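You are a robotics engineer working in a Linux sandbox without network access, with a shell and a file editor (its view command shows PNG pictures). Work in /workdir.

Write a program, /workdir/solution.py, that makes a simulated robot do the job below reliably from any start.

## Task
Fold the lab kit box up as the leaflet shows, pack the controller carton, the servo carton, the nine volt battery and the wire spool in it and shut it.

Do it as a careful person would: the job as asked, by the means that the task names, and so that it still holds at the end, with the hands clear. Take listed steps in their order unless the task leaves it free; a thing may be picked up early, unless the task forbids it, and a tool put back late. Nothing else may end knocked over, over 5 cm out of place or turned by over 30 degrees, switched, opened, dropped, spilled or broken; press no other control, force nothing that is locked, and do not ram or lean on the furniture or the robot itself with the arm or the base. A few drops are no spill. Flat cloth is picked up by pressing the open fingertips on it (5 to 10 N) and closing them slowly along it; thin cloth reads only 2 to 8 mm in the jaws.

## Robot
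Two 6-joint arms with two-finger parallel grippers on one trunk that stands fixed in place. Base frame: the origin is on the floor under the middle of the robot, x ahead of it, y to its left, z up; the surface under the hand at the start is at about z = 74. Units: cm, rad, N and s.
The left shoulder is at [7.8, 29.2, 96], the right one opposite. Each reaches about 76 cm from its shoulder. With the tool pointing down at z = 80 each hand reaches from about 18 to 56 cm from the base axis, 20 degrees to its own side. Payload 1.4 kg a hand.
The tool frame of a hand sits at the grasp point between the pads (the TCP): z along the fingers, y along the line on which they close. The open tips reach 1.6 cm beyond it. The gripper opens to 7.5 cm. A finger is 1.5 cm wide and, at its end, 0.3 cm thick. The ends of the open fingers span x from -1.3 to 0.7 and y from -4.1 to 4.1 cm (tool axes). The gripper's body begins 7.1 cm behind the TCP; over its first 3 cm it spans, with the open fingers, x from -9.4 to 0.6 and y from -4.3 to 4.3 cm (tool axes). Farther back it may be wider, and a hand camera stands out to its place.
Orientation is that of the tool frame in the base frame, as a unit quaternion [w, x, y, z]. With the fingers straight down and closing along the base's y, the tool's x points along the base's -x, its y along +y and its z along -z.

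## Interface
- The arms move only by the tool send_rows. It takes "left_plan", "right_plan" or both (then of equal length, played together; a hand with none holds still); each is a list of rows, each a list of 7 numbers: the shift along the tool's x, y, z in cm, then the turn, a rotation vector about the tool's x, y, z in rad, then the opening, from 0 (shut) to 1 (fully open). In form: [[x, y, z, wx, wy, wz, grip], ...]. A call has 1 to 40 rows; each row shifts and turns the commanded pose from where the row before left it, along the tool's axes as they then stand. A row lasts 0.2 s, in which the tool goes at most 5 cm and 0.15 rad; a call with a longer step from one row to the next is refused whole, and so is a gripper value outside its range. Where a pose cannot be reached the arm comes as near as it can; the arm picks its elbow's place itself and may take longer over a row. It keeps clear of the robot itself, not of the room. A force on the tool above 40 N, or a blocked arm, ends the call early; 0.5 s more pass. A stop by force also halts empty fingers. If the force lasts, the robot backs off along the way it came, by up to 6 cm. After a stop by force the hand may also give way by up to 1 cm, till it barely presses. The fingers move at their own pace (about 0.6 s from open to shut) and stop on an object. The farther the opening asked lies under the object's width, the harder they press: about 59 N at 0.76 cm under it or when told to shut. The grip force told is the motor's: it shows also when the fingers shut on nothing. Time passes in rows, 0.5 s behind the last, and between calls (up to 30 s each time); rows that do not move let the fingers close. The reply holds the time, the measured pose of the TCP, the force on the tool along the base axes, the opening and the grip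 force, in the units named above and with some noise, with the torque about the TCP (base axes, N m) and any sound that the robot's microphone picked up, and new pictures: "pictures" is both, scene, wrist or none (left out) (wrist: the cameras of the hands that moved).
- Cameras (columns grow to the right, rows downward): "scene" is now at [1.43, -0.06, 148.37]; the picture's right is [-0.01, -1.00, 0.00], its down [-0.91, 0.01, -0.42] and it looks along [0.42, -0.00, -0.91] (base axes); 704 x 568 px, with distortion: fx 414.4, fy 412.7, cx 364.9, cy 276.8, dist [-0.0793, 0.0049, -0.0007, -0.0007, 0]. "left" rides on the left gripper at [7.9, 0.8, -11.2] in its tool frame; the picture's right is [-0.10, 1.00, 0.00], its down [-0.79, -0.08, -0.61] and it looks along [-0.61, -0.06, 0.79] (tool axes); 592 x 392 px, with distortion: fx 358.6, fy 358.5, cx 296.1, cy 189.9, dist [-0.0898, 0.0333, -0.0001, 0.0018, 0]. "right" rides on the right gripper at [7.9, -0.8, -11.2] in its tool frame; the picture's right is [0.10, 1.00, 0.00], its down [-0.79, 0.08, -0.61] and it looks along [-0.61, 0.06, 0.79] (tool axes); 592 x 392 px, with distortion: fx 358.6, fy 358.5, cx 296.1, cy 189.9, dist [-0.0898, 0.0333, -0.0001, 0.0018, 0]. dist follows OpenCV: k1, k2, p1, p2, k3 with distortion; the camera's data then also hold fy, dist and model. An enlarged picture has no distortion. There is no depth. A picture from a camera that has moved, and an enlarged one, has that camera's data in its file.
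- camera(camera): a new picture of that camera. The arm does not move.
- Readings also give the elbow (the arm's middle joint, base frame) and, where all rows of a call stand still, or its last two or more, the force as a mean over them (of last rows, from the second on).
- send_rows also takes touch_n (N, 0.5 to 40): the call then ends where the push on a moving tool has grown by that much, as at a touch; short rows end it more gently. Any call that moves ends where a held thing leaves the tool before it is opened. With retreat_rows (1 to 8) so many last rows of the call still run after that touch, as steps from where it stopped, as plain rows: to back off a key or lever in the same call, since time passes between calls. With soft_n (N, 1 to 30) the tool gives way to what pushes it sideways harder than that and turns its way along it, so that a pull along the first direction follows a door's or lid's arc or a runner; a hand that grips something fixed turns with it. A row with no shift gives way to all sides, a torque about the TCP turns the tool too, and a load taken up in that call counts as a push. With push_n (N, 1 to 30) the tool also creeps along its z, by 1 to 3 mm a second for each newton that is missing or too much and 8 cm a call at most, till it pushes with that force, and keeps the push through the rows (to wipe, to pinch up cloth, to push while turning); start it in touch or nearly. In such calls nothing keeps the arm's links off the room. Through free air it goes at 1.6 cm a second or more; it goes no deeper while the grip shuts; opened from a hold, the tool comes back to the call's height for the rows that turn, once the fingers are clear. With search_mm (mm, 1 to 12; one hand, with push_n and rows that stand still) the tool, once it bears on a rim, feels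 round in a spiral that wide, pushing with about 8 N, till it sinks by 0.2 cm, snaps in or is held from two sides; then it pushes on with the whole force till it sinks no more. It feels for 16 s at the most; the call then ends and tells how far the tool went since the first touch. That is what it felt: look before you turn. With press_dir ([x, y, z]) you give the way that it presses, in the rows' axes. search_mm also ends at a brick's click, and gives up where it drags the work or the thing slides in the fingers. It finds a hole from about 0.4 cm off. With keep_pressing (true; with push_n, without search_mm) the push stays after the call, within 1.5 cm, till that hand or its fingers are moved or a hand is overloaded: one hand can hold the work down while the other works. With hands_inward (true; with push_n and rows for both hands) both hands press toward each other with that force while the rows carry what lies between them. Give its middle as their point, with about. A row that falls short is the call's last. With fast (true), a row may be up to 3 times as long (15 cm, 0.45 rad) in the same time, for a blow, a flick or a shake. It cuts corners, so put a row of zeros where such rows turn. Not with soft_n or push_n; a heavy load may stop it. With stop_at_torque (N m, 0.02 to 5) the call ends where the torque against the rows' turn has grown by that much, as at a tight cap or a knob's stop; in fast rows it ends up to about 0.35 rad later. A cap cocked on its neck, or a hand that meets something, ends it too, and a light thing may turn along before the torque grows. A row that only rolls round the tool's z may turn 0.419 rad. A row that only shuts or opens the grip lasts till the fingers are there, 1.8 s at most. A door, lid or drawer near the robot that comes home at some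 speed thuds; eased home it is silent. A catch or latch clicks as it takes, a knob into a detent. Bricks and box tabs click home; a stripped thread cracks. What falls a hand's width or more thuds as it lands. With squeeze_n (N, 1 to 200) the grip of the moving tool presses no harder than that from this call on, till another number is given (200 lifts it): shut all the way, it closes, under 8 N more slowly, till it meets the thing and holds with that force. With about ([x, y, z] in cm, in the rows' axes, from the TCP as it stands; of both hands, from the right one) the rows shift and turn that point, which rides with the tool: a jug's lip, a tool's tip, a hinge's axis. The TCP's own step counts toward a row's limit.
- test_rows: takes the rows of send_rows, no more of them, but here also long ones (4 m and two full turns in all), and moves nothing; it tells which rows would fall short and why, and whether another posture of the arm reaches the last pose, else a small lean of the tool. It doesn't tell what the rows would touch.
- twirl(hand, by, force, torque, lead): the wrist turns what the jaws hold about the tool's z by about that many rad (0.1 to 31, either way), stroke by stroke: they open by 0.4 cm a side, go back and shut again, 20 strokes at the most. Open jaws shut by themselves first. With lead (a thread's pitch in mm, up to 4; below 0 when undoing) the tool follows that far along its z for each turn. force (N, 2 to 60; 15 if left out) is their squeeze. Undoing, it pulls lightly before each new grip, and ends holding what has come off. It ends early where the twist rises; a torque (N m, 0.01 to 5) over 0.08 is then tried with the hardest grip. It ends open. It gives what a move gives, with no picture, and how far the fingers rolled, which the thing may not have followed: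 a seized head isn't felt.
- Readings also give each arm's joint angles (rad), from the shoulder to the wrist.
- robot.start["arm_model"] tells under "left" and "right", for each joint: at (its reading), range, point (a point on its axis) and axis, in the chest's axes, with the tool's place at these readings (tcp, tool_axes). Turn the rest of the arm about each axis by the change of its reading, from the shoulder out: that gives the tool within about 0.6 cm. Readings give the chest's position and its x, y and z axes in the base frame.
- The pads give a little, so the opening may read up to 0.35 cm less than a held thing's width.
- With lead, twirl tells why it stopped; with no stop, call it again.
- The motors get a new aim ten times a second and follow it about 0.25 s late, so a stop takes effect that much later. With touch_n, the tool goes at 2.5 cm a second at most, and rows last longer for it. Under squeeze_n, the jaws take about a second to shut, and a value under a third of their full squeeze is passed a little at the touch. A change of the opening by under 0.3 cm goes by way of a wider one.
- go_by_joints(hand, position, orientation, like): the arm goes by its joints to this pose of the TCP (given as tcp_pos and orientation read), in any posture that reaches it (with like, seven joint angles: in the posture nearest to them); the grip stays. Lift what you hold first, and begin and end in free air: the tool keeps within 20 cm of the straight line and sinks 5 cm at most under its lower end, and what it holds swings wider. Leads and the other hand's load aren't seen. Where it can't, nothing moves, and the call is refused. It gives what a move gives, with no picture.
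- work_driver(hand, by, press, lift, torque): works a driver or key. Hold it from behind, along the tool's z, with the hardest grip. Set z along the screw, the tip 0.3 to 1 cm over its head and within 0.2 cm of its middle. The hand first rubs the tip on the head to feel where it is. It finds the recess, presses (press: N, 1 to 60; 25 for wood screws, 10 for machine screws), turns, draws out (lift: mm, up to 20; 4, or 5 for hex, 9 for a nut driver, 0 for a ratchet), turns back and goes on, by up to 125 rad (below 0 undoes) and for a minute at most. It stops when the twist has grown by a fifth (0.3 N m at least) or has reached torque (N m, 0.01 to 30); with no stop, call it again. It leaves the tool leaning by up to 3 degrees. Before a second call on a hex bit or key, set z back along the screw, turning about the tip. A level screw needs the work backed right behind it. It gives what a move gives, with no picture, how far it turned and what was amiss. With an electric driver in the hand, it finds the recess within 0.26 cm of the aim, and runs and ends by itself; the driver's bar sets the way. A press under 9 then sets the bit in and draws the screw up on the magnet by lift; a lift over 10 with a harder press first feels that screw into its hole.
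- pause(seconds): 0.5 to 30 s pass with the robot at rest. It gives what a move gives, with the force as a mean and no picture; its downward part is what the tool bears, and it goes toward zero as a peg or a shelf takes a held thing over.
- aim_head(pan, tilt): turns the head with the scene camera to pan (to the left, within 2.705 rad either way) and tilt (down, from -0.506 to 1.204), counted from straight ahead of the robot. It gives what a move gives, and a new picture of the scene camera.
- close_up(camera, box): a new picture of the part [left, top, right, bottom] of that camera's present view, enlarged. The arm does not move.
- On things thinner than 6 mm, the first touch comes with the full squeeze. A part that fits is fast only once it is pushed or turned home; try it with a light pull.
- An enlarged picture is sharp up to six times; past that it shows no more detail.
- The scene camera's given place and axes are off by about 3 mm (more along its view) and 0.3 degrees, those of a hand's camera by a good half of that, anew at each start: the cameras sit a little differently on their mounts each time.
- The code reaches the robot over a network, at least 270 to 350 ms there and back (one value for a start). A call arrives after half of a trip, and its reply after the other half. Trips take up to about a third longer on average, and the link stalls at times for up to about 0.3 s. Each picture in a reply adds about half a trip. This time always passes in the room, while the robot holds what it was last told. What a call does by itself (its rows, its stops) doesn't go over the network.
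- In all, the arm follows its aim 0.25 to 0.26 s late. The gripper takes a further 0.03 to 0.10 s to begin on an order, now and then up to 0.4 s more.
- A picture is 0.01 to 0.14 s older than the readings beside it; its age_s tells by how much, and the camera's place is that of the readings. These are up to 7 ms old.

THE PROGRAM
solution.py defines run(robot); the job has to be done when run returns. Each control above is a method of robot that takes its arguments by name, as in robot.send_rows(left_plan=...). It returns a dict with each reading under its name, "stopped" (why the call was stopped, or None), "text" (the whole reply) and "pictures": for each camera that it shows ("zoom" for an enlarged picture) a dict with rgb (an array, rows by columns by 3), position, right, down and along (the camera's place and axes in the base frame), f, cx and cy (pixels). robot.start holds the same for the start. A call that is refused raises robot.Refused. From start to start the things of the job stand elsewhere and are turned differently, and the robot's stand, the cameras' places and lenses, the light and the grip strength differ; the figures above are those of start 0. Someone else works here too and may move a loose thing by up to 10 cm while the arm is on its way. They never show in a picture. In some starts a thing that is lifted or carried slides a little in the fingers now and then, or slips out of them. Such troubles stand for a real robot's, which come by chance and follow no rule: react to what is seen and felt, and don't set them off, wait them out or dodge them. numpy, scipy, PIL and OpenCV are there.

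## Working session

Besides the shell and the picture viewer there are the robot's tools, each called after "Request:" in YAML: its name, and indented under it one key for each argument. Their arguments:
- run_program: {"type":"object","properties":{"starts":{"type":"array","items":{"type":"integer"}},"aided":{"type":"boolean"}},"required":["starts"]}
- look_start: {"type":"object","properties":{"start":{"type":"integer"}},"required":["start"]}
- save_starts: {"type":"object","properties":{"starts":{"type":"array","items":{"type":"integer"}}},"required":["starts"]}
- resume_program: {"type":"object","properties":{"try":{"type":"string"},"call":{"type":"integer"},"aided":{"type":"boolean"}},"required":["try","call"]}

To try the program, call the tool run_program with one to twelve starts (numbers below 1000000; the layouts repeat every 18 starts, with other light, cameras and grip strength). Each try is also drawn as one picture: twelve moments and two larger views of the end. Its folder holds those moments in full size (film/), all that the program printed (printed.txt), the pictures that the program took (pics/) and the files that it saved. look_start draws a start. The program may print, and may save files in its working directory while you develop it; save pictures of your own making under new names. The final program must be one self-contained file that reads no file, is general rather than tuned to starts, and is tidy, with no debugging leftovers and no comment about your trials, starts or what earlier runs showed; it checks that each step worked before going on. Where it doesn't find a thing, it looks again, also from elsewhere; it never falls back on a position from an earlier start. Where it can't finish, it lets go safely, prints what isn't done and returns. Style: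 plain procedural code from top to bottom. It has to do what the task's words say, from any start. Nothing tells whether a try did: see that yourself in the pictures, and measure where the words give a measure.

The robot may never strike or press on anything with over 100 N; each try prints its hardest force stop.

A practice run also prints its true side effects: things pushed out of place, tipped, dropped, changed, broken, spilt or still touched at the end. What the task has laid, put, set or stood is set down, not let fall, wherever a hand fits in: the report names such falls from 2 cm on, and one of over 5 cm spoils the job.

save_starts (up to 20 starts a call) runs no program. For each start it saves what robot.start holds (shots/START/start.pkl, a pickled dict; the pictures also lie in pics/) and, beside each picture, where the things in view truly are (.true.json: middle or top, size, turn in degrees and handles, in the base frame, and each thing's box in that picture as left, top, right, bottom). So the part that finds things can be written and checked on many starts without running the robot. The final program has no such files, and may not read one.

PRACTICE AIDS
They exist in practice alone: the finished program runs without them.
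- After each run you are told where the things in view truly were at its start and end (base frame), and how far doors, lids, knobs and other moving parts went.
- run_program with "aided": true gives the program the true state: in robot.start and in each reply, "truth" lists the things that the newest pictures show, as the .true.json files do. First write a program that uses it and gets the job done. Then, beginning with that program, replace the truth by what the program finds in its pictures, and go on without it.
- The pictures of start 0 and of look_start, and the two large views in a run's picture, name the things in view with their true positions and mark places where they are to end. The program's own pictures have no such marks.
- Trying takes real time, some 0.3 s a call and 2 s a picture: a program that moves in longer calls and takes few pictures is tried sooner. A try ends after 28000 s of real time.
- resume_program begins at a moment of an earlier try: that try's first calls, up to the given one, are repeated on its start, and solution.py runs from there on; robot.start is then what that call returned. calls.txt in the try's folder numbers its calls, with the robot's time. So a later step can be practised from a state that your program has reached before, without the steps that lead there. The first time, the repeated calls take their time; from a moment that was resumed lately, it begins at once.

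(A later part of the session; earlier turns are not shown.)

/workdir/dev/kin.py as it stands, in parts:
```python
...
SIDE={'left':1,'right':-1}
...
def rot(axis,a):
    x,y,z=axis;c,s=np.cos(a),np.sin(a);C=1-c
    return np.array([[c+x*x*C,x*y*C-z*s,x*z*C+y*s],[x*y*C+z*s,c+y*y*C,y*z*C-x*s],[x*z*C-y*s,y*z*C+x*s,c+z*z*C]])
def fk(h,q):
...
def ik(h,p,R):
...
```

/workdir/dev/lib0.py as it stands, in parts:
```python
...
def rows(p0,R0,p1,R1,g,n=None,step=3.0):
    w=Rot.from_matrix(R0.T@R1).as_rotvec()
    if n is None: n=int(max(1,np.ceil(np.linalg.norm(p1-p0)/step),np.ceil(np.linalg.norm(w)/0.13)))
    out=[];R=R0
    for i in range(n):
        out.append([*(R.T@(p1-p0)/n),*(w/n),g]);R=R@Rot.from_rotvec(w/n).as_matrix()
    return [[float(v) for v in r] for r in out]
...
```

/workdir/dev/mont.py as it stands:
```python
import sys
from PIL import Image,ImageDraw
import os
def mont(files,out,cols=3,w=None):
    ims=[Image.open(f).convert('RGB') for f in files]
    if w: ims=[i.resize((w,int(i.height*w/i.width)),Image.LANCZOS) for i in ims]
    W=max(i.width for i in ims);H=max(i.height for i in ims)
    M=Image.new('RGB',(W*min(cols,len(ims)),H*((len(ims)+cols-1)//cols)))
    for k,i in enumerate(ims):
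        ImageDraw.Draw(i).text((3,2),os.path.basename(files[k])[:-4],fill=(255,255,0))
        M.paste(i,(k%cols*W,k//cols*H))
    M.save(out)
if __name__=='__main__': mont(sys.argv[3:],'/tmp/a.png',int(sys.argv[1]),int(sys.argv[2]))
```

View /workdir/runs/002_start17/leaf.png

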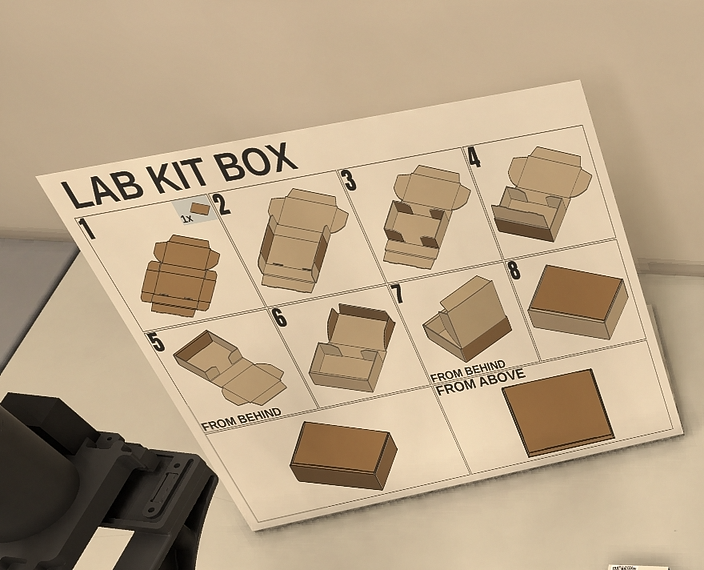

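View /workdir/runs/014_start17/film.png

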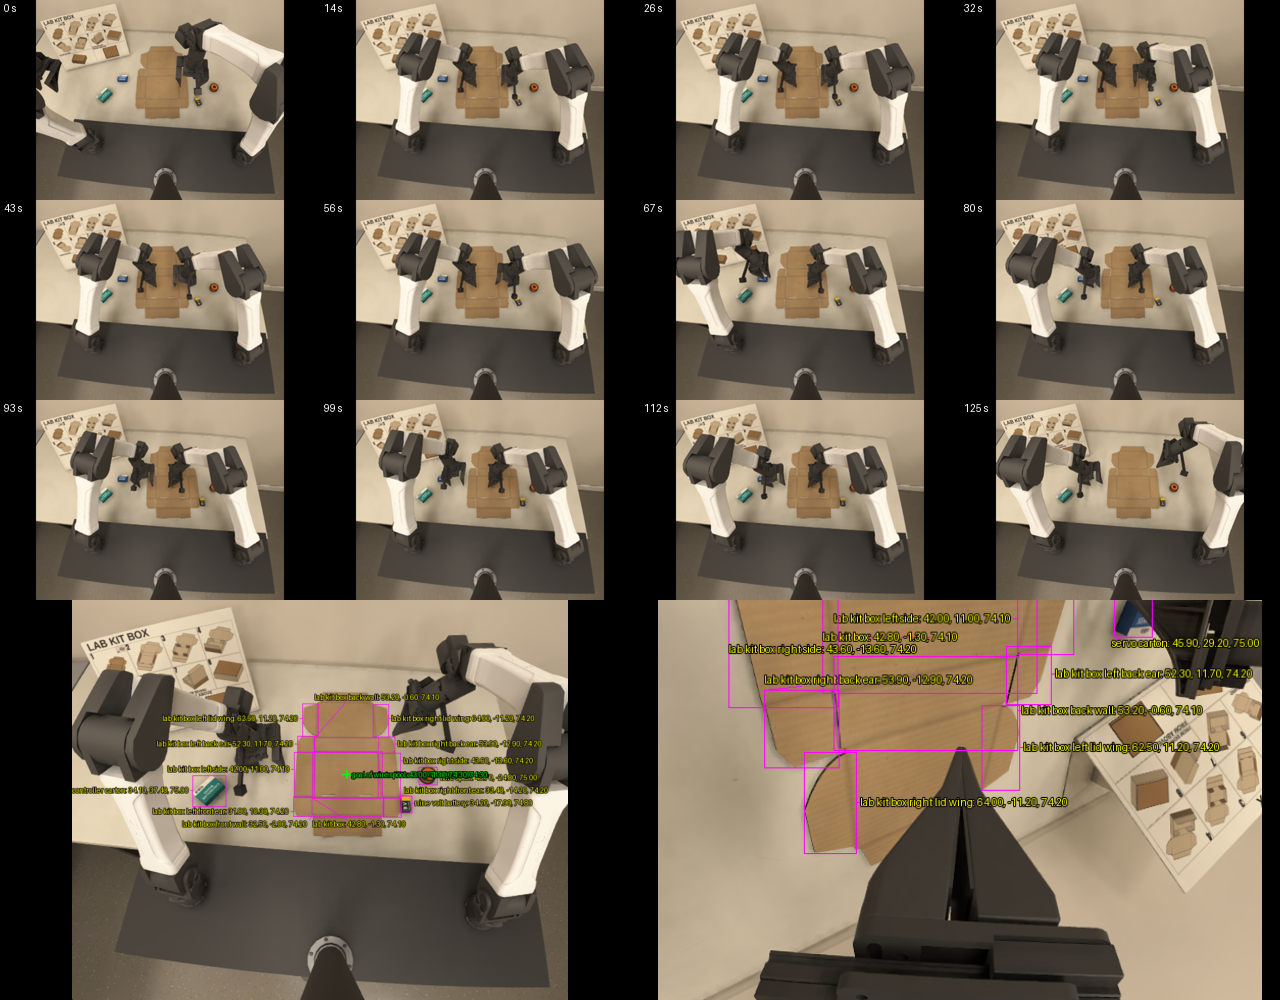

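View /workdir/runs/002_start17/b1.png

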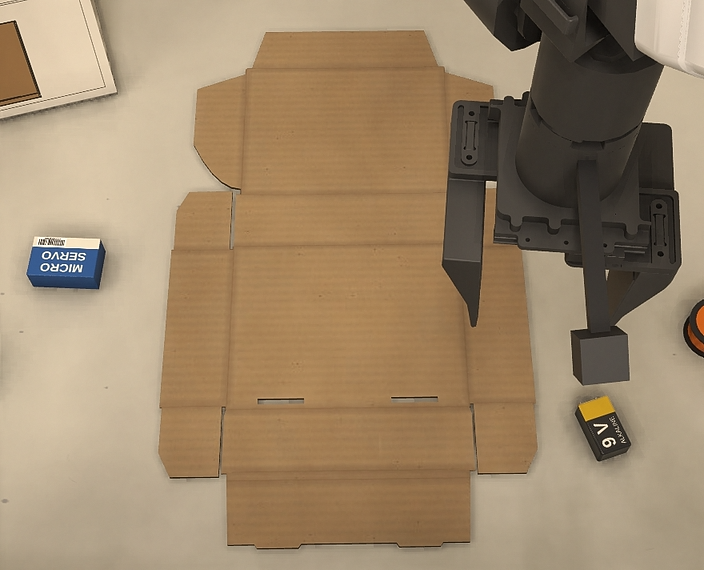

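```bash
cd /workdir/dev; cat > lib2.py <<'EOF'
import time, pickle
from PIL import Image
np.set_printoptions(precision=2,suppress=True,linewidth=200)
S={}
LOG=open('log.txt','w')
def print(*a):
    LOG.write(' '.join(str(x) for x in a)+'\n');LOG.flush()
def rd(r,h):
    return np.array(r[h+'_tcp_pos'],float), Rot.from_quat(r[h+'_orientation'],scalar_first=True).as_matrix()
def frame(z,x):
    z=np.array(z,float);z/=np.linalg.norm(z);x=np.array(x,float);x=x-z*(x@z);x/=np.linalg.norm(x)
    return np.c_[x,np.cross(z,x),z]
DOWN=frame([0,0,-1],[-1,0,0])
def rz(d): return rot((0,0,1),np.radians(d))
def ry(d): return rot((0,1,0),np.radians(d))
def rx(d): return rot((1,0,0),np.radians(d))
def cs(d): return np.cos(np.radians(d)),np.sin(np.radians(d))
def proj(p,P):
    d=np.asarray(P,float)-p['position'];z=d@p['along'];x=d@p['right']/z;y=d@p['down']/z
    if 'dist' in p:
        k1,k2,p1,p2,k3=p['dist'];r2=x*x+y*y;k=1+k1*r2+k2*r2*r2
        x,y=x*k+2*p1*x*y+p2*(r2+2*x*x),y*k+p1*(r2+2*y*y)+2*p2*x*y
    return np.stack([p['f']*x+p['cx'],p.get('fy',p['f'])*y+p['cy']],-1)
class Count:
    def __init__(s,r): s.r=r;s.start=r.start;s.Refused=r.Refused
    def __getattr__(s,k):
        def f(**kw):
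            S['calls']+=1;return getattr(s.r,k)(**kw)
        return f
def mark(name):
    print('MARK',name,S['calls']);pickle.dump({k:v for k,v in S.items() if k not in('robot','r')},open('mark_%s.pkl'%name,'wb'))
def sync(r):
    for h in SIDE:
        S[h]=rd(r,h);S[h+'w']=dict(p=S[h][0],R=S[h][1],o=np.zeros(3),F=np.zeros(3));S[h+'s']=np.zeros(6)
def init(robot):
    robot=Count(robot);S['calls']=0
    if 'STATE' in globals():
        S.update(pickle.loads(STATE));S['robot']=robot;S['r']=robot.start;S['n']=0;return robot
    S['robot']=robot;S['n']=0;S['r']=robot.start;S['scene']={k:v for k,v in robot.start['pictures']['scene'].items() if k!='rgb'}
    sync(robot.start)
    for h in SIDE: S[h+'g']=min(1,robot.start[h+'_finger_gap']/7.5)
    truth(robot.start);S['box']=S['tbox'];return robot
def truth(r,tag=None):
    T={''.join(w[0] for w in t['name'].replace('lab kit box ','').split()):t for t in r.get('truth',[])}
    if 'lkb' in T:
        b=T['lkb'];S['tbox']=(np.array([*b['centre'][:2],74.0]),rz(b['yaw']))
        if tag: print(tag,b['centre'],b['yaw'],b['tilt'],' '.join('%s %s'%(n,t['now']) for n,t in T.items() if 'now' in t and abs(t['now'])>0.6))
    return T
def ang(*names):
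    T=truth(S['r']);return [T[n]['now'] if n in T else None for n in names]
def rebox(): S['box']=S['tbox']
def save(pic,name,r=None):
    Image.fromarray(pic['rgb']).save(name+'.png');pic=dict(pic)
    if r: pic['reply']={k:v for k,v in r.items() if k!='pictures'}
    pickle.dump(pic,open(name+'.pkl','wb'))
def snap(tag,P=(0,0,0),half=100):
    robot=S['robot'];S['n']+=1
    if isinstance(P,str):
        r=robot.camera(camera=P);pic=r['pictures'][P]
    else:
        c=proj(S['scene'],B(P))
        r=robot.close_up(camera='scene',box=[int(max(0,c[0]-half)),int(max(0,c[1]-half*.8)),int(min(704,c[0]+half)),int(min(568,c[1]+half*.8))]);pic=r['pictures']['zoom']
    pic['last']={k:v for k,v in S['r'].items() if k!='pictures'}
    save(pic,'p%02d_%s'%(S['n'],tag),r);truth(r,'  [%d %s] t=%.0f'%(S['n'],tag,S['r']['time_s']))
    return r
def B(p): return S['box'][0]+S['box'][1]@np.array(p,float)
def iB(p): return S['box'][1].T@(np.array(p,float)-S['box'][0])

KP=np.array([80,80,80,10,10,10.]);BAND=np.array([5,12,8.5,9,7,6])*1e-3;BIAS=np.array([0,0,-3.5,0,0,0])*1e-3
TIP=(0,0,1.6)
def A(p,R,o=TIP,F=(0,0,0),g=None,v=2.5,j=False):
    "waypoint in the base frame"
    return dict(p=np.array(p,float),R=R,o=np.array(o,float),F=np.array(F,float),g=g,v=v,j=j)
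def W(p,R,o=TIP,F=(0,0,0),g=None,v=2.5,j=False):
    "waypoint: tool point o at box point p, R and force F (on the world) in box axes"
    return A(B(p),S['box'][1]@R,o,S['box'][1]@np.array(F,float),g,v,j)
def jac(h,q,pt):
    P,R,Ax=fk(h,q);return np.cross(Ax,pt-P[[0,1,2,3,4,4]]).T/100
def qof(h,w): return ik(h,w['p']-w['R']@w['o'],w['R'])
def count(h,a,b):
    d=np.linalg.norm(a['p']+a['R']@(b['o']-a['o'])-b['p']);w=Rot.from_matrix(a['R'].T@b['R']).magnitude()
    if b.get('j'):
        qa,qb=qof(h,a)[0],qof(h,b)[0];P=[fk(h,qa+f*(qb-qa)) for f in np.linspace(0,1,9)]
        d=8*max(np.linalg.norm(x[0][-1]-y[0][-1]) for x,y in zip(P,P[1:]));w=8*max(Rot.from_matrix(x[1].T@y[1]).magnitude() for x,y in zip(P,P[1:]))
    return int(max(1,np.ceil(max(d/b.get('v',2.5),w/0.13,np.linalg.norm(b['F']-a['F'])/4)-1e-6)))
def move(left=None,right=None,hold=0,tag='',tries=2,**kw):
    robot=S['robot'];P={h:(v if isinstance(v,list) else [v]) for h,v in (('left',left),('right',right)) if v is not None}
    K=max(len(v) for v in P.values());rows={h:[] for h in P};seg=[];before={h:S[h+'w'] for h in SIDE};warn=set()
    for k in range(K):
        T={h:v[min(k,len(v)-1)] for h,v in P.items()}
        n=max(count(h,S[h+'w'],T[h]) for h in P);seg+=[k]*n
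        for h in P:
            a,b=S[h+'w'],T[h];o=b['o'];p0=a['p']+a['R']@(o-a['o']);w=Rot.from_matrix(a['R'].T@b['R']).as_rotvec();qa=ql=qof(h,a)[0];qb=qof(h,b)[0]
            if b.get('g') is not None: S[h+'g']=b['g']
            for i in range(1,n+1):
                f=i/n;F=a['F']+f*(b['F']-a['F'])
                if b.get('j'): Pc,R,_=fk(h,qa+f*(qb-qa));p=Pc[-1]+R@o
                else: p=p0+f*(b['p']-p0);R=a['R']@Rot.from_rotvec(w*f).as_matrix()
                q,m=ik(h,p-R@o,R)
                S[h+'s']=np.clip(S[h+'s']+(q-ql)/0.002,-1,1);ql=q
                qc=q+BAND*S[h+'s']+BIAS+jac(h,q,p).T@F/KP
                Pc,Rc,_=fk(h,qc)
                if min(m,ik(h,Pc[-1],Rc)[1])<0 and (h,k) not in warn: print('UNREACH',h,tag,k,i,q,m);warn.add((h,k))
                cp,cR=S[h];wv=Rot.from_matrix(cR.T@Rc).as_rotvec();d=cR.T@(Pc[-1]-cp)
                sc=min(1,0.149/max(1e-9,np.linalg.norm(wv)),4.95/max(1e-9,np.linalg.norm(d)));wv*=sc;d*=sc
                rows[h].append([float(v) for v in (*d,*wv,S[h+'g'])]);S[h]=(cp+cR@d,cR@Rot.from_rotvec(wv).as_matrix())
            S[h+'w']=b
    for h in P: rows[h]+=[[0,0,0,0,0,0,S[h+'g']]]*hold
    seg+=[K-1]*hold
    for i in range(0,len(seg),40):
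        r=robot.send_rows(**{h+'_plan':rows[h][i:i+40] for h in P},**kw);S['r']=r
        for l in r['text'].split('\n'):
            if not any(l.startswith(w) for w in ('time_s','left_','right_','chest','head','left joints','right joints','stops so')): print('   >>',tag,l[:200])
        if 'now the measured one' in r['text']:
            sync(r)
            if tries==0: return r
            import re
            k=seg[min(len(seg)-1,i+int(re.search(r'in row (\d+)',r['text']).group(1))-1)]
            rest={h:dict(before[h],v=.5,j=False) for h in SIDE if h not in P}
            if rest: move(**rest,tries=0)
            return move(**{h:[dict(w,v=w.get('v',2.5)*.6) for w in v[min(k,len(v)-1):]] for h,v in P.items()},hold=hold,tag=tag,tries=tries-1,**kw)
    if tag:
        s=''
        for h in P:
            p,R=rd(r,h);w=S[h+'w'];s+=' %s at %s err %s F %s gap %.2f'%(h[0],iB(p+R@w['o']),S['box'][1].T@(p+R@w['o']-w['p']),np.round(S['box'][1].T@r[h+'_wrist_force']).astype(int),r[h+'_finger_gap'])
        truth(r,tag+s+'\n      T')
    else: truth(r)
    return r
def here(h,o=TIP):
    p,R=rd(S['r'],h);return iB(p+R@np.array(o))
D=frame([0,0,-1],[0,-1,0])   # camera toward the box's front; tool y = -u
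def park(h): return A((26,42*SIDE[h],96),DOWN,v=4.5,j=True)
EOF
cat > mk.sh <<'EOF'
#!/bin/bash
# mk.sh exp.py [run mark]
cd /workdir/dev; cat kin.py lib2.py $1 > ../solution.py
if [ -n "$2" ]; then python3 -c "
import glob,pickle
b=open(glob.glob('/workdir/runs/$2*/mark_$3.pkl')[0],'rb').read();print('STATE=',repr(b))
import sys;print('call',pickle.loads(b)['calls'],file=sys.stderr)" >> ../solution.py; fi; python3 -m py_compile ../solution.py; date
EOF
cat > e4.py <<'EOF'
def run(robot):
    robot=init(robot)
    move(left=park('left'),right=park('right'))
    snap('s',(0,5,0),150)
    rng=np.random.default_rng(1)
    for h in SIDE:
        s=SIDE[h];L=[]
        while len(L)<16:
            R=rz(rng.uniform(0,360));R=R@rx(rng.uniform(0,40))@R.T@rz(rng.uniform(-180,180))@DOWN
            al=R@[-.61,-.06*s,.79]
            if al[2]>-.7: continue
            p=B((rng.uniform(-3,3),rng.uniform(-4,12),0))-al*rng.uniform(28,36)-R@[7.9,.8*s,-11.2]
            q,m=ik(h,p,R)
            if m>.15 and p[2]>84 and p[1]*s>-8: L.append((q[5],p,R))
        for i,(_,p,R) in enumerate(sorted(L,key=lambda t:t[0])):
            move(**{h:A(p,R,(0,0,0),v=4.5,j=True,g=1)},hold=1);snap(h,h)
        move(**{h:park(h)})
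EOF
./mk.sh e4.py
```

```text
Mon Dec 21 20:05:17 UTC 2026
```

Request:
run_program:
  starts: [17,1]
  aided: true

```text
start 17: the program ran to its end; ended at 97 s after 68 calls; force stops 0; side effects: none; picture: runs/015_start17/film.png
truly, at the start (base frame, cm): lab kit box middle [42.3, 5.2, 74.1], turned -85.0 degrees; controller carton middle [34.1, 37.4, 75.0], turned 147.0 degrees; lab kit box inside top [42.5, 5.3, 74.3], turned -85.0 degrees; servo carton middle [45.9, 29.2, 75.0], turned 92.0 degrees; nine volt battery middle [34.3, -15.4, 74.8], turned 24.0 degrees; wire spool middle [43.7, -24.8, 75.0], turned -83.0 degrees; lab kit box right front ear middle [33.2, -7.9, 74.1], turned to -0.0 degrees (shut 90.0, open 0.0); lab kit box right side middle [43.4, -7.0, 74.1], turned to 0.0 degrees (shut 90.0, open 0.0); lab kit box front wall middle [32.0, 4.3, 74.1], turned to -0.0 degrees (shut 90.0, open 0.0); lab kit box wall top middle [29.0, 4.0, 74.1], turned to -0.0 degrees (shut 90.0, open 0.0); lab kit box inner wall middle [26.1, 3.8, 74.1], turned to -0.0 degrees (shut 90.0, open 0.0); lab kit box right back ear middle [53.6, -6.1, 74.1], turned to 0.0 degrees (shut 90.0, open 0.0); lab kit box left front ear middle [31.0, 16.6, 74.1], turned to -0.0 degrees (shut 90.0, open 0.0); lab kit box back wall middle [52.6, 6.2, 74.1], turned to -0.0 degrees (shut 90.0, open 0.0); lab kit box left side middle [41.2, 17.5, 74.1], turned to 0.0 degrees (shut 90.0, open 0.0); lab kit box right lid wing middle [63.7, -4.1, 74.1], turned to 0.0 degrees (shut 90.0, open 0.0)
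truly, at the end (base frame, cm): lab kit box middle [42.3, 5.2, 74.1], turned -85.0 degrees; controller carton middle [34.1, 37.4, 75.0], turned 147.0 degrees; lab kit box inside top [42.5, 5.3, 74.3], turned -85.0 degrees; servo carton middle [45.9, 29.2, 75.0], turned 92.0 degrees; nine volt battery middle [34.3, -15.4, 74.8], turned 24.0 degrees; wire spool middle [43.7, -24.8, 75.0], turned -83.0 degrees; lab kit box left front ear middle [31.0, 16.6, 74.1], turned to -0.0 degrees (shut 90.0, open 0.0); lab kit box left side middle [41.2, 17.5, 74.1], turned to 0.0 degrees (shut 90.0, open 0.0); lab kit box left back ear middle [51.4, 18.4, 74.1], turned to 0.0 degrees (shut 90.0, open 0.0); lab kit box right front ear middle [33.2, -7.9, 74.1], turned to -0.0 degrees (shut 90.0, open 0.0); box leaflet middle [66.2, 51.4, 87.3], turned -69.0 degrees; lab kit box wall top middle [29.0, 4.0, 74.1], turned to -0.0 degrees (shut 90.0, open 0.0); lab kit box front wall middle [32.0, 4.3, 74.1], turned to -0.0 degrees (shut 90.0, open 0.0); lab kit box inner wall middle [26.1, 3.8, 74.1], turned to -0.0 degrees (shut 90.0, open 0.0)
truly, parts that move: lab kit box right front ear turns from 90 (shut) to 0 (open) degrees: -0 at the start, -0 to -0 on the way, -0 at the end; lab kit box right side turns from 90 (shut) to 0 (open) degrees: 0 at the start, 0 to 0 on the way, 0 at the end; lab kit box front wall turns from 90 (shut) to 0 (open) degrees: -0 at the start, -0 to -0 on the way, -0 at the end; lab kit box wall top turns from 90 (shut) to 0 (open) degrees: -0 at the start, -0 to -0 on the way, -0 at the end; lab kit box inner wall turns from 90 (shut) to 0 (open) degrees: -0 at the start, -0 to -0 on the way, -0 at the end; lab kit box right back ear turns from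 90 (shut) to 0 (open) degrees: 0 at the start, 0 to 0 on the way, 0 at the end; lab kit box left front ear turns from 90 (shut) to 0 (open) degrees: -0 at the start, -0 to -0 on the way, -0 at the end; lab kit box back wall turns from 90 (shut) to 0 (open) degrees: -0 at the start, -0 to -0 on the way, -0 at the end

start 1: the program ran to its end; ended at 98 s after 68 calls; force stops 0; side effects: none; picture: runs/015_start1/film.png
truly, at the start (base frame, cm): lab kit box middle [44.2, -3.1, 74.1], turned -90.0 degrees; controller carton middle [46.8, 19.0, 75.0], turned 73.0 degrees; lab kit box inside top [44.4, -3.1, 74.3], turned -90.0 degrees; servo carton middle [28.6, 23.3, 75.0], turned 162.0 degrees; nine volt battery middle [36.8, -27.4, 74.8], turned -122.0 degrees; wire spool middle [53.8, -24.2, 75.0], turned 45.0 degrees; lab kit box right front ear middle [34.0, -15.4, 74.1], turned to -0.0 degrees (shut 90.0, open 0.0); lab kit box right side middle [44.2, -15.5, 74.1], turned to 0.0 degrees (shut 90.0, open 0.0); lab kit box left front ear middle [33.9, 9.2, 74.1], turned to -0.0 degrees (shut 90.0, open 0.0); lab kit box front wall middle [33.9, -3.1, 74.1], turned to -0.0 degrees (shut 90.0, open 0.0); lab kit box right back ear middle [54.5, -15.4, 74.1], turned to 0.0 degrees (shut 90.0, open 0.0); lab kit box left side middle [44.2, 9.2, 74.1], turned to 0.0 degrees (shut 90.0, open 0.0); lab kit box wall top middle [30.9, -3.1, 74.1], turned to -0.0 degrees (shut 90.0, open 0.0); lab kit box inner wall middle [28.0, -3.2, 74.1], turned to -0.0 degrees (shut 90.0, open 0.0); lab kit box back wall middle [54.5, -3.1, 74.1], turned to -0.0 degrees (shut 90.0, open 0.0); lab kit box left back ear middle [54.5, 9.2, 74.1], turned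 to 0.0 degrees (shut 90.0, open 0.0)
truly, at the end (base frame, cm): lab kit box middle [44.2, -3.1, 74.1], turned -90.0 degrees; controller carton middle [46.8, 19.0, 75.0], turned 73.0 degrees; lab kit box inside top [44.4, -3.1, 74.3], turned -90.0 degrees; servo carton middle [28.6, 23.3, 75.0], turned 162.0 degrees; nine volt battery middle [36.8, -27.4, 74.8], turned -122.0 degrees; wire spool middle [53.8, -24.2, 75.0], turned 45.0 degrees; lab kit box right front ear middle [34.0, -15.4, 74.1], turned to -0.0 degrees (shut 90.0, open 0.0); lab kit box right side middle [44.2, -15.5, 74.1], turned to 0.0 degrees (shut 90.0, open 0.0); lab kit box left front ear middle [33.9, 9.2, 74.1], turned to -0.0 degrees (shut 90.0, open 0.0); lab kit box left side middle [44.2, 9.2, 74.1], turned to 0.0 degrees (shut 90.0, open 0.0)
truly, parts that move: lab kit box right front ear turns from 90 (shut) to 0 (open) degrees: -0 at the start, -0 to -0 on the way, -0 at the end; lab kit box right side turns from 90 (shut) to 0 (open) degrees: 0 at the start, 0 to 0 on the way, 0 at the end; lab kit box left front ear turns from 90 (shut) to 0 (open) degrees: -0 at the start, -0 to -0 on the way, -0 at the end; lab kit box front wall turns from 90 (shut) to 0 (open) degrees: -0 at the start, -0 to -0 on the way, -0 at the end; lab kit box right back ear turns from 90 (shut) to 0 (open) degrees: 0 at the start, 0 to 0 on the way, 0 at the end; lab kit box left side turns from 90 (shut) to 0 (open) degrees: 0 at the start, 0 to 0 on the way, 0 at the end; lab kit box wall top turns from 90 (shut) to 0 (open) degrees: -0 at the start, -0 to -0 on the way, -0 at the end; lab kit box inner wall turns from 90 (shut) to 0 (open) degrees: -0 at the start, -0 to -0 on the way, -0 at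 the end
```

```bash
cd /workdir/runs; ls | tail -2; cd 015_start17; grep -v '^  \[' log.txt; tail -1 log.txt;  python3 /workdir/dev/mont.py 6 260 p??_*.png
```

```text
015_start1
015_start17
  [33 right] t=92 [42.3, 5.2, 74.1] -85.0 0 
```

View /tmp/a.png

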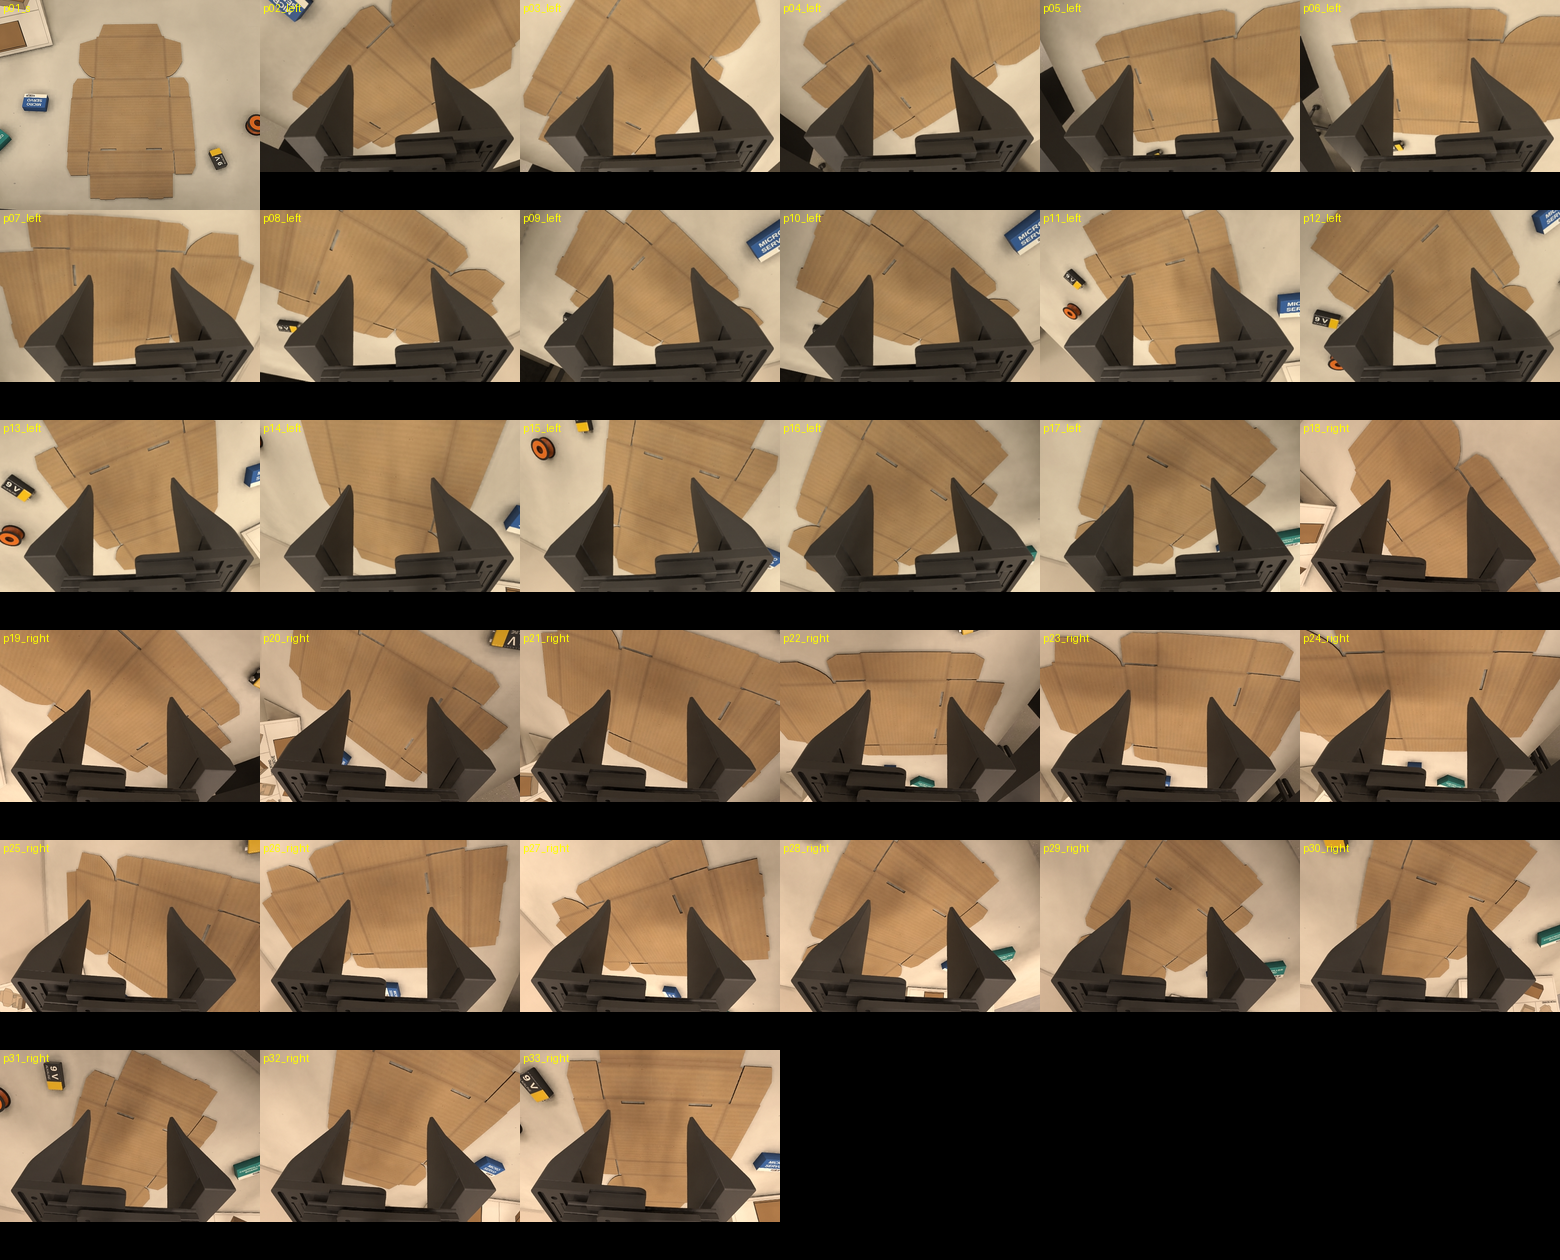

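```bash
cd /workdir/dev; cat > vis0.py <<'EOF'
import numpy as np,cv2,pickle,glob,sys
from kin import *
from scipy.ndimage import map_coordinates as mc
np.set_printoptions(precision=2,suppress=True,linewidth=200)
def proj(p,P):
    d=np.asarray(P,float)-p['position'];z=d@p['along'];x=d@p['right']/z;y=d@p['down']/z
    if 'dist' in p:
        k1,k2,p1,p2,k3=p['dist'];r2=np.minimum(x*x+y*y,2);k=1+k1*r2+k2*r2*r2
        x,y=x*k+2*p1*x*y+p2*(r2+2*x*x),y*k+p1*(r2+2*y*y)+2*p2*x*y
    return np.where((z>1)[...,None],np.stack([p['f']*x+p['cx'],p.get('fy',p['f'])*y+p['cy']],-1),-1e4)
CH=[[(0,-18.8),(3.55,-18.8)],[(3.75,-19.13),(6.95,-19.13)],[(7.15,-18.8),(9.1,-18.8),(9.36,-14)],[(10.2,-13.38),(13.85,-13.38),(14.8,-11.5),(14.8,-7.6)],[(14.97,-7.3),(14.97,7.3)],[(14.8,7.6),(14.8,11.5),(13.85,13.38),(12,13.38)],[(11.85,15.3),(12.9,16.9),(13.74,18.55),(13.74,25),(9.6,26.64)],[(8.62,27.6),(7.59,31.92),(0,31.92)]]
def outline(step=.5):
    P=[];N=[]
    for c in CH:
        for a,b in zip(c,c[1:]):
            a,b=np.array(a,float),np.array(b,float);L=np.linalg.norm(b-a);n=max(1,int(L/step));t=(b-a)/L
            for f in (np.arange(n)+.5)/n:
                for s in (1,-1):
                    p=a+f*(b-a);P.append([s*p[0],p[1],.28]);N.append([s*t[1],-t[0],0])
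    return np.array(P),np.array(N)
OP,ON=outline()
def cardness(rgb):
    f=cv2.GaussianBlur(rgb.astype(np.float32),(0,0),.7)+2;c=np.log(f[...,0]/f[...,2]);g=f.mean(2)
    dark=cv2.morphologyEx((g<80).astype(np.uint8),cv2.MORPH_OPEN,np.ones((5,5)));dark=cv2.dilate(dark,np.ones((5,5)))>0
    v=c[~dark];lo,hi=np.percentile(v,[10,70])
    for _ in range(8): t=(lo+hi)/2;lo,hi=np.median(v[v<t]),np.median(v[v>=t])
    C=np.clip((c-lo)/(hi-lo),0,1);gc=np.median(g[(C>.8)&~dark]);C*=np.clip((g/gc-.4)/.35,0,1)
    return C,dark
def sample(I,uv,c=0): return mc(I,[uv[...,1],uv[...,0]],order=1,cval=c)
def fit(pic,o,R,free=range(6),prior=(1,1,1,.07,.07,.07),show=None):
    "rigid correction (about the camera) of the model"
    C,dark=cardness(pic['rgb']);bad=dark.astype(np.float32);c0=np.array(pic['position']);pic={k:np.array(v) for k,v in pic.items() if k in('position','right','down','along','f','fy','cx','cy','dist')}
    P=o+OP@R.T;N=ON@R.T
    def T(x,P): return c0+x[:3]+(P-c0)@Rot.from_rotvec(x[3:]).as_matrix().T
    a,b=proj(pic,P-.7*N),proj(pic,P+.7*N);Cb=np.where(dark,0,C-.5)
    best=max(((sample(Cb,a+(i,j)).sum()-sample(Cb,b+(i,j)).sum(),i,j) for i in range(-48,49,4) for j in range(-48,49,4)))
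    x=np.r_[0,0,0,(best[1]*pic['down']-best[2]*pic['right'])/pic['f']]
    for rad in (16,12,8,6,4,3,3):
        uv=proj(pic,T(x,P));t=proj(pic,T(x,P+.05*np.cross(R[:,2],N)))-uv;n=np.c_[t[:,1],-t[:,0]];n/=np.linalg.norm(n,axis=1)[:,None]+1e-9
        n*=np.sign(((proj(pic,T(x,P+.05*N))-uv)*n).sum(1))[:,None]
        s=np.arange(-rad-2,rad+2.1,.5);Q=uv[:,None]+s[:,None]*n[:,None];V=sample(C,Q);M=sample(bad,Q,1)>.1
        G=np.where(M[:,:-8]|M[:,8:],0,V[:,:-8]-V[:,8:]);k=G.argmax(1);ok=G.max(1)>.55
        d=s[k]+np.array([np.trapezoid((v[i:i+9]-v[i+8])/max(.1,v[i]-v[i+8]),dx=.5) for v,i in zip(V,k)])
        J=np.stack([((proj(pic,T(x+1e-4*e,P))-uv)*n).sum(1)/1e-4 for e in np.eye(6)],1)[ok];d=d[ok];dx=np.zeros(6)
        for it in range(6):
            w=1/(1+((d-J@dx)/(rad/4))**2);H=(J.T*w)@J/4+np.diag(1/np.array(prior)**2);dx=np.linalg.solve(H,(J.T*w)@d/4-x/np.array(prior)**2)
        x=x+dx
    if show:
        im=cv2.resize(pic_rgb[0],None,fx=2,fy=2)
        for u,k in zip(proj(pic,T(x,P)),ok): cv2.circle(im,(int(2*u[0]+.5),int(2*u[1]+.5)),1,(0,255,0) if k else (255,0,0),-1)
        cv2.imwrite(show,im[...,::-1])
    return x,H,ok.sum(),np.median(abs(d-J@dx))
pic_rgb=[None]
if __name__=='__main__':
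  for run in sys.argv[1:]:
    out=[]
    for f in sorted(glob.glob('../runs/%s/p??_[lr]*.pkl'%run)):
        pic=pickle.load(open(f,'rb'));h=f.split('_')[-1][:-4];b=[t for t in pic['reply']['truth'] if t['name']=='lab kit box'][0];pic_rgb[0]=pic['rgb']
        x,H,n,res=fit(pic,np.array([*b['centre'][:2],74.]),rot((0,0,1),np.radians(b['yaw'])),show='/tmp/f%s.png'%f.split('/')[-1][1:3])
        r=pic['last'];c0=np.array(pic['position']);Q=Rot.from_rotvec(x[3:]).as_matrix();p=np.array(r[h+'_tcp_pos'])
        tp=c0+Q.T@(p-c0-x[:3]);q=np.delete(r[h+'_joint angles'],2);R=Rot.from_quat(r[h+'_orientation'],scalar_first=True).as_matrix()
        sd=np.sqrt(np.diag(np.linalg.inv(H)))
        print(h[0],q,'dp',tp-p,'dw(tool)',np.degrees(-R.T@x[3:]),n,'%.2f'%res,'sd %.2f'%np.linalg.norm(sd[:3]))
        out.append((h,q,p,R,c0,x,H))
    pickle.dump(out,open('/tmp/cal_%s.pkl'%run,'wb'))
EOF
python3 vis0.py 015_start17 015_start1
```

```text
l [ 0.37  0.87  0.96  1.26  1.59 -1.73] dp [ 0.19 -0.17  0.09] dw(tool) [ 0.34 -0.53  3.33] 130 0.10 sd 0.21
l [ 0.64  0.53  1.62  0.71  1.82 -1.61] dp [ 0.15 -0.27 -0.02] dw(tool) [ 0.57 -0.35  3.77] 106 0.09 sd 0.38
l [ 0.69  0.3   1.97  0.62  1.76 -1.17] dp [ 0.16 -0.09  0.01] dw(tool) [ 0.45 -0.16  3.46] 111 0.11 sd 0.40
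l [ 0.48  0.61  1.31  1.3   1.72 -1.04] dp [ 0.29 -0.37  0.14] dw(tool) [ 0.21 -0.2   3.76] 134 0.11 sd 0.24
l [ 0.45  0.75  1.15  1.37  1.63 -0.9 ] dp [ 0.4  -0.36  0.13] dw(tool) [ 0.24 -0.08  3.74] 136 0.11 sd 0.22
l [ 0.65  0.63  1.44  1.11  1.92 -0.58] dp [ 0.29 -0.09  0.06] dw(tool) [0.61 0.23 3.61] 173 0.09 sd 0.17
l [ 0.44  0.53  1.59  0.93  1.58 -0.33] dp [ 0.14 -0.14  0.14] dw(tool) [0.3  0.41 3.79] 115 0.12 sd 0.23
l [ 0.43  0.31  1.81  1.01  1.48 -0.18] dp [ 0.14 -0.15  0.16] dw(tool) [-0.01  0.26  3.72] 152 0.12 sd 0.23
l [ 0.51  0.25  2.02  0.75  1.59 -0.14] dp [0.18 0.01 0.14] dw(tool) [0.26 0.37 3.43] 154 0.16 sd 0.18
l [0.39 0.31 1.89 0.93 1.32 0.25] dp [ 0.09 -0.05  0.17] dw(tool) [-0.15  0.21  3.72] 109 0.12 sd 0.45
l [0.75 0.64 1.37 1.22 1.77 0.27] dp [ 0.24 -0.02  0.1 ] dw(tool) [0.28 0.17 3.4 ] 123 0.08 sd 0.23
l [0.73 0.63 1.38 1.18 1.66 0.62] dp [0.02 0.   0.03] dw(tool) [-0.14  0.32  3.72] 109 0.09 sd 0.29
l [0.34 0.52 1.7  0.76 1.28 0.63] dp [0.09 0.05 0.  ] dw(tool) [-0.22  0.47  3.6 ] 91 0.04 sd 0.68
l [0.58 0.4  1.68 0.91 1.32 1.07] dp [-0.01  0.21 -0.03] dw(tool) [-0.42  0.27  3.36] 84 0.08 sd 0.39
l [0.69 0.54 1.63 0.98 1.53 1.57] dp [0.01 0.22 0.1 ] dw(tool) [-0.23  0.27  3.42] 142 0.12 sd 0.18
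l [0.83 0.54 1.58 1.   1.69 1.62] dp [-0.02  0.27  0.06] dw(tool) [-0.34  0.37  3.49] 164 0.11 sd 0.18
r [ 0.67  0.78  1.21  0.73  1.85 -1.81] dp [-0.05 -0.24  0.28] dw(tool) [0.65 0.62 1.03] 116 0.07 sd 0.27
r [ 0.64  0.92  0.92  1.19  1.57 -1.63] dp [-0.    0.05  0.17] dw(tool) [0.85 0.71 0.54] 128 0.10 sd 0.30
r [ 0.89  0.45  1.67  0.73  1.96 -1.16] dp [-0.24 -0.13  0.16] dw(tool) [1.09 0.39 1.02] 157 0.09 sd 0.34
r [ 0.76  0.73  1.27  0.92  1.84 -1.08] dp [-0.26  0.01  0.13] dw(tool) [1.31 0.08 0.8 ] 146 0.09 sd 0.25
r [ 0.53  0.71  1.22  1.22  1.47 -1.04] dp [-0.21 -0.    0.03] dw(tool) [1.6  0.03 0.72] 167 0.11 sd 0.17
r [ 0.65  0.99  0.76  1.36  1.67 -0.97] dp [-0.11 -0.06  0.09] dw(tool) [ 1.38 -0.06  1.03] 191 0.11 sd 0.14
r [ 0.64  0.89  1.04  1.15  1.47 -0.93] dp [-0.19 -0.1  -0.06] dw(tool) [ 1.47 -0.04  0.66] 95 0.10 sd 0.18
r [ 0.89  0.49  1.75  0.56  2.16 -0.87] dp [-0.25 -0.19  0.16] dw(tool) [1.12 0.12 1.11] 156 0.15 sd 0.33
r [ 0.81  0.78  1.11  1.23  1.76 -0.52] dp [-0.3   0.15 -0.01] dw(tool) [ 1.44 -0.56  0.92] 172 0.12 sd 0.17
r [ 0.86  0.44  1.8   0.72  1.87 -0.27] dp [-0.29 -0.1  -0.01] dw(tool) [ 1.28 -0.68  1.11] 200 0.18 sd 0.13
r [0.74 0.48 1.62 0.93 1.46 0.09] dp [-0.37  0.1  -0.03] dw(tool) [ 1.29 -1.37  0.53] 146 0.10 sd 0.21
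r [0.83 0.62 1.28 1.26 1.61 0.16] dp [-0.21  0.14 -0.11] dw(tool) [ 1.02 -1.46  1.08] 132 0.10 sd 0.28
r [0.71 0.48 1.62 0.91 1.48 0.29] dp [-0.33  0.07 -0.08] dw(tool) [ 0.88 -1.47  0.46] 116 0.09 sd 0.48
r [0.78 0.48 1.5  1.2  1.51 0.36] dp [-0.18  0.13 -0.11] dw(tool) [ 0.73 -1.7   0.96] 127 0.17 sd 0.34
r [0.78 0.71 1.26 1.1  1.7  0.39] dp [-0.23  0.07 -0.14] dw(tool) [ 0.74 -1.4   1.06] 128 0.08 sd 0.32
r [0.84 0.7  1.36 1.06 1.62 0.81] dp [-0.08  0.09 -0.24] dw(tool) [ 0.41 -1.55  1.06] 93 0.11 sd 0.24
l [ 0.77  0.79  1.17  0.93  1.85 -1.47] dp [-0.25 -0.1   0.26] dw(tool) [-1.06  1.87  1.9 ] 118 0.11 sd 0.35
l [ 0.56  0.79  1.09  1.02  1.82 -1.19] dp [-0.31 -0.4   0.3 ] dw(tool) [-1.5   1.37  2.26] 171 0.10 sd 0.20
l [ 0.64  0.94  0.91  1.29  1.56 -1.17] dp [-0.18 -0.08  0.05] dw(tool) [-1.73  1.49  2.03] 107 0.10 sd 0.45
l [ 0.82  0.54  1.63  0.76  1.79 -1.04] dp [-0.27 -0.09  0.15] dw(tool) [-1.74  1.35  2.04] 112 0.10 sd 0.36
l [ 0.7   0.67  1.46  0.89  1.77 -0.31] dp [-0.33 -0.43  0.11] dw(tool) [-2.19 -0.3   2.25] 133 0.13 sd 0.16
l [ 0.6   0.78  1.17  1.11  1.59 -0.18] dp [-0.29 -0.47  0.05] dw(tool) [-2.15 -0.55  2.42] 128 0.12 sd 0.22
l [ 0.6   0.52  1.5   1.08  1.48 -0.01] dp [-0.26 -0.38 -0.04] dw(tool) [-2.19 -0.93  2.5 ] 130 0.10 sd 0.33
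l [0.67 0.47 1.7  0.85 1.61 0.02] dp [-0.19 -0.29  0.03] dw(tool) [-2.06 -0.86  2.15] 130 0.10 sd 0.23
l [0.56 0.5  1.61 0.96 1.32 0.43] dp [-0.22 -0.36 -0.2 ] dw(tool) [-1.46 -1.68  2.8 ] 109 0.10 sd 0.39
l [0.43 0.9  1.03 1.19 1.16 0.44] dp [ 0.07 -0.5  -0.29] dw(tool) [-1.39 -1.39  2.85] 84 0.06 sd 0.85
l [0.52 0.72 1.38 0.83 1.31 0.81] dp [ 0.03 -0.34 -0.26] dw(tool) [-0.72 -2.    2.44] 94 0.04 sd 0.37
l [0.71 0.84 1.1  1.13 1.51 0.87] dp [ 0.28 -0.36 -0.26] dw(tool) [-0.48 -2.03  2.28] 94 0.06 sd 0.73
l [0.72 0.64 1.31 0.98 1.35 1.21] dp [-0.01 -0.29 -0.34] dw(tool) [ 0.16 -2.35  2.39] 93 0.06 sd 0.36
l [0.43 1.05 0.79 1.14 1.03 1.38] dp [-0.05 -0.2  -0.35] dw(tool) [ 0.65 -1.04  2.95] 55 0.11 sd 0.90
l [0.59 0.68 1.29 0.83 1.3  1.52] dp [-0.06 -0.35 -0.19] dw(tool) [ 0.84 -1.96  2.56] 102 0.07 sd 0.32
l [0.8  0.81 1.18 1.16 1.53 1.68] dp [ 0.08 -0.33 -0.28] dw(tool) [ 1.45 -2.06  2.2 ] 167 0.09 sd 0.15
r [ 0.76  0.98  0.92  1.16  2.03 -1.49] dp [-0.2   0.04  0.21] dw(tool) [ 0.2   1.06 -0.59] 102 0.12 sd 0.42
r [ 0.69  0.27  1.93  0.59  1.9  -1.35] dp [-0.37  0.13  0.24] dw(tool) [ 0.44  1.04 -0.94] 145 0.10 sd 0.39
r [ 0.47  0.81  1.09  1.19  1.66 -1.14] dp [-0.13  0.25  0.27] dw(tool) [ 0.62  1.07 -0.84] 171 0.09 sd 0.15
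r [ 0.5   0.92  0.99  1.    1.69 -1.13] dp [-0.05 -0.09  0.18] dw(tool) [ 0.41  0.84 -0.74] 98 0.07 sd 0.39
r [ 0.55  0.88  0.91  1.33  1.72 -0.68] dp [-0.06  0.06  0.18] dw(tool) [ 1.03  0.63 -0.56] 126 0.10 sd 0.24
r [ 0.43  0.64  1.28  1.16  1.59 -0.47] dp [-0.24  0.23  0.21] dw(tool) [ 1.34  0.41 -0.85] 130 0.15 sd 0.27
r [ 0.65  0.27  2.05  0.59  1.83 -0.47] dp [-0.17  0.03  0.23] dw(tool) [ 1.28  0.46 -0.63] 205 0.14 sd 0.14
r [ 0.53  0.38  1.78  0.9   1.44 -0.12] dp [-0.18  0.11  0.16] dw(tool) [ 1.63 -0.18 -0.92] 149 0.10 sd 0.21
r [ 0.64  0.46  1.54  1.16  1.61 -0.02] dp [-0.07  0.13  0.14] dw(tool) [ 1.53 -0.48 -0.48] 140 0.08 sd 0.26
r [0.49 0.37 1.78 0.87 1.45 0.07] dp [-0.2   0.05 -0.01] dw(tool) [ 1.25 -0.52 -0.93] 120 0.09 sd 0.55
r [0.58 0.35 1.7  1.15 1.52 0.16] dp [-0.    0.13  0.08] dw(tool) [ 1.47 -0.79 -0.57] 120 0.14 sd 0.37
r [0.58 0.54 1.55 0.96 1.68 0.2 ] dp [-0.13  0.07  0.13] dw(tool) [ 1.38 -0.58 -0.57] 98 0.07 sd 0.47
r [0.65 0.54 1.64 0.94 1.61 0.62] dp [ 0.17 -0.13 -0.04] dw(tool) [ 0.9  -0.79 -0.6 ] 76 0.12 sd 0.34
r [0.5  0.54 1.78 0.31 1.24 1.8 ] dp [-0.12  0.02 -0.1 ] dw(tool) [-0.13 -1.28 -0.97] 79 0.09 sd 0.45
r [0.65 0.73 1.1  1.2  1.49 1.81] dp [ 0.14  0.03 -0.  ] dw(tool) [-0.34 -1.66 -0.53] 162 0.11 sd 0.23
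r [0.55 0.32 1.82 0.64 1.27 1.83] dp [-0.15  0.11 -0.05] dw(tool) [-0.28 -1.6  -0.96] 148 0.08 sd 0.25
```

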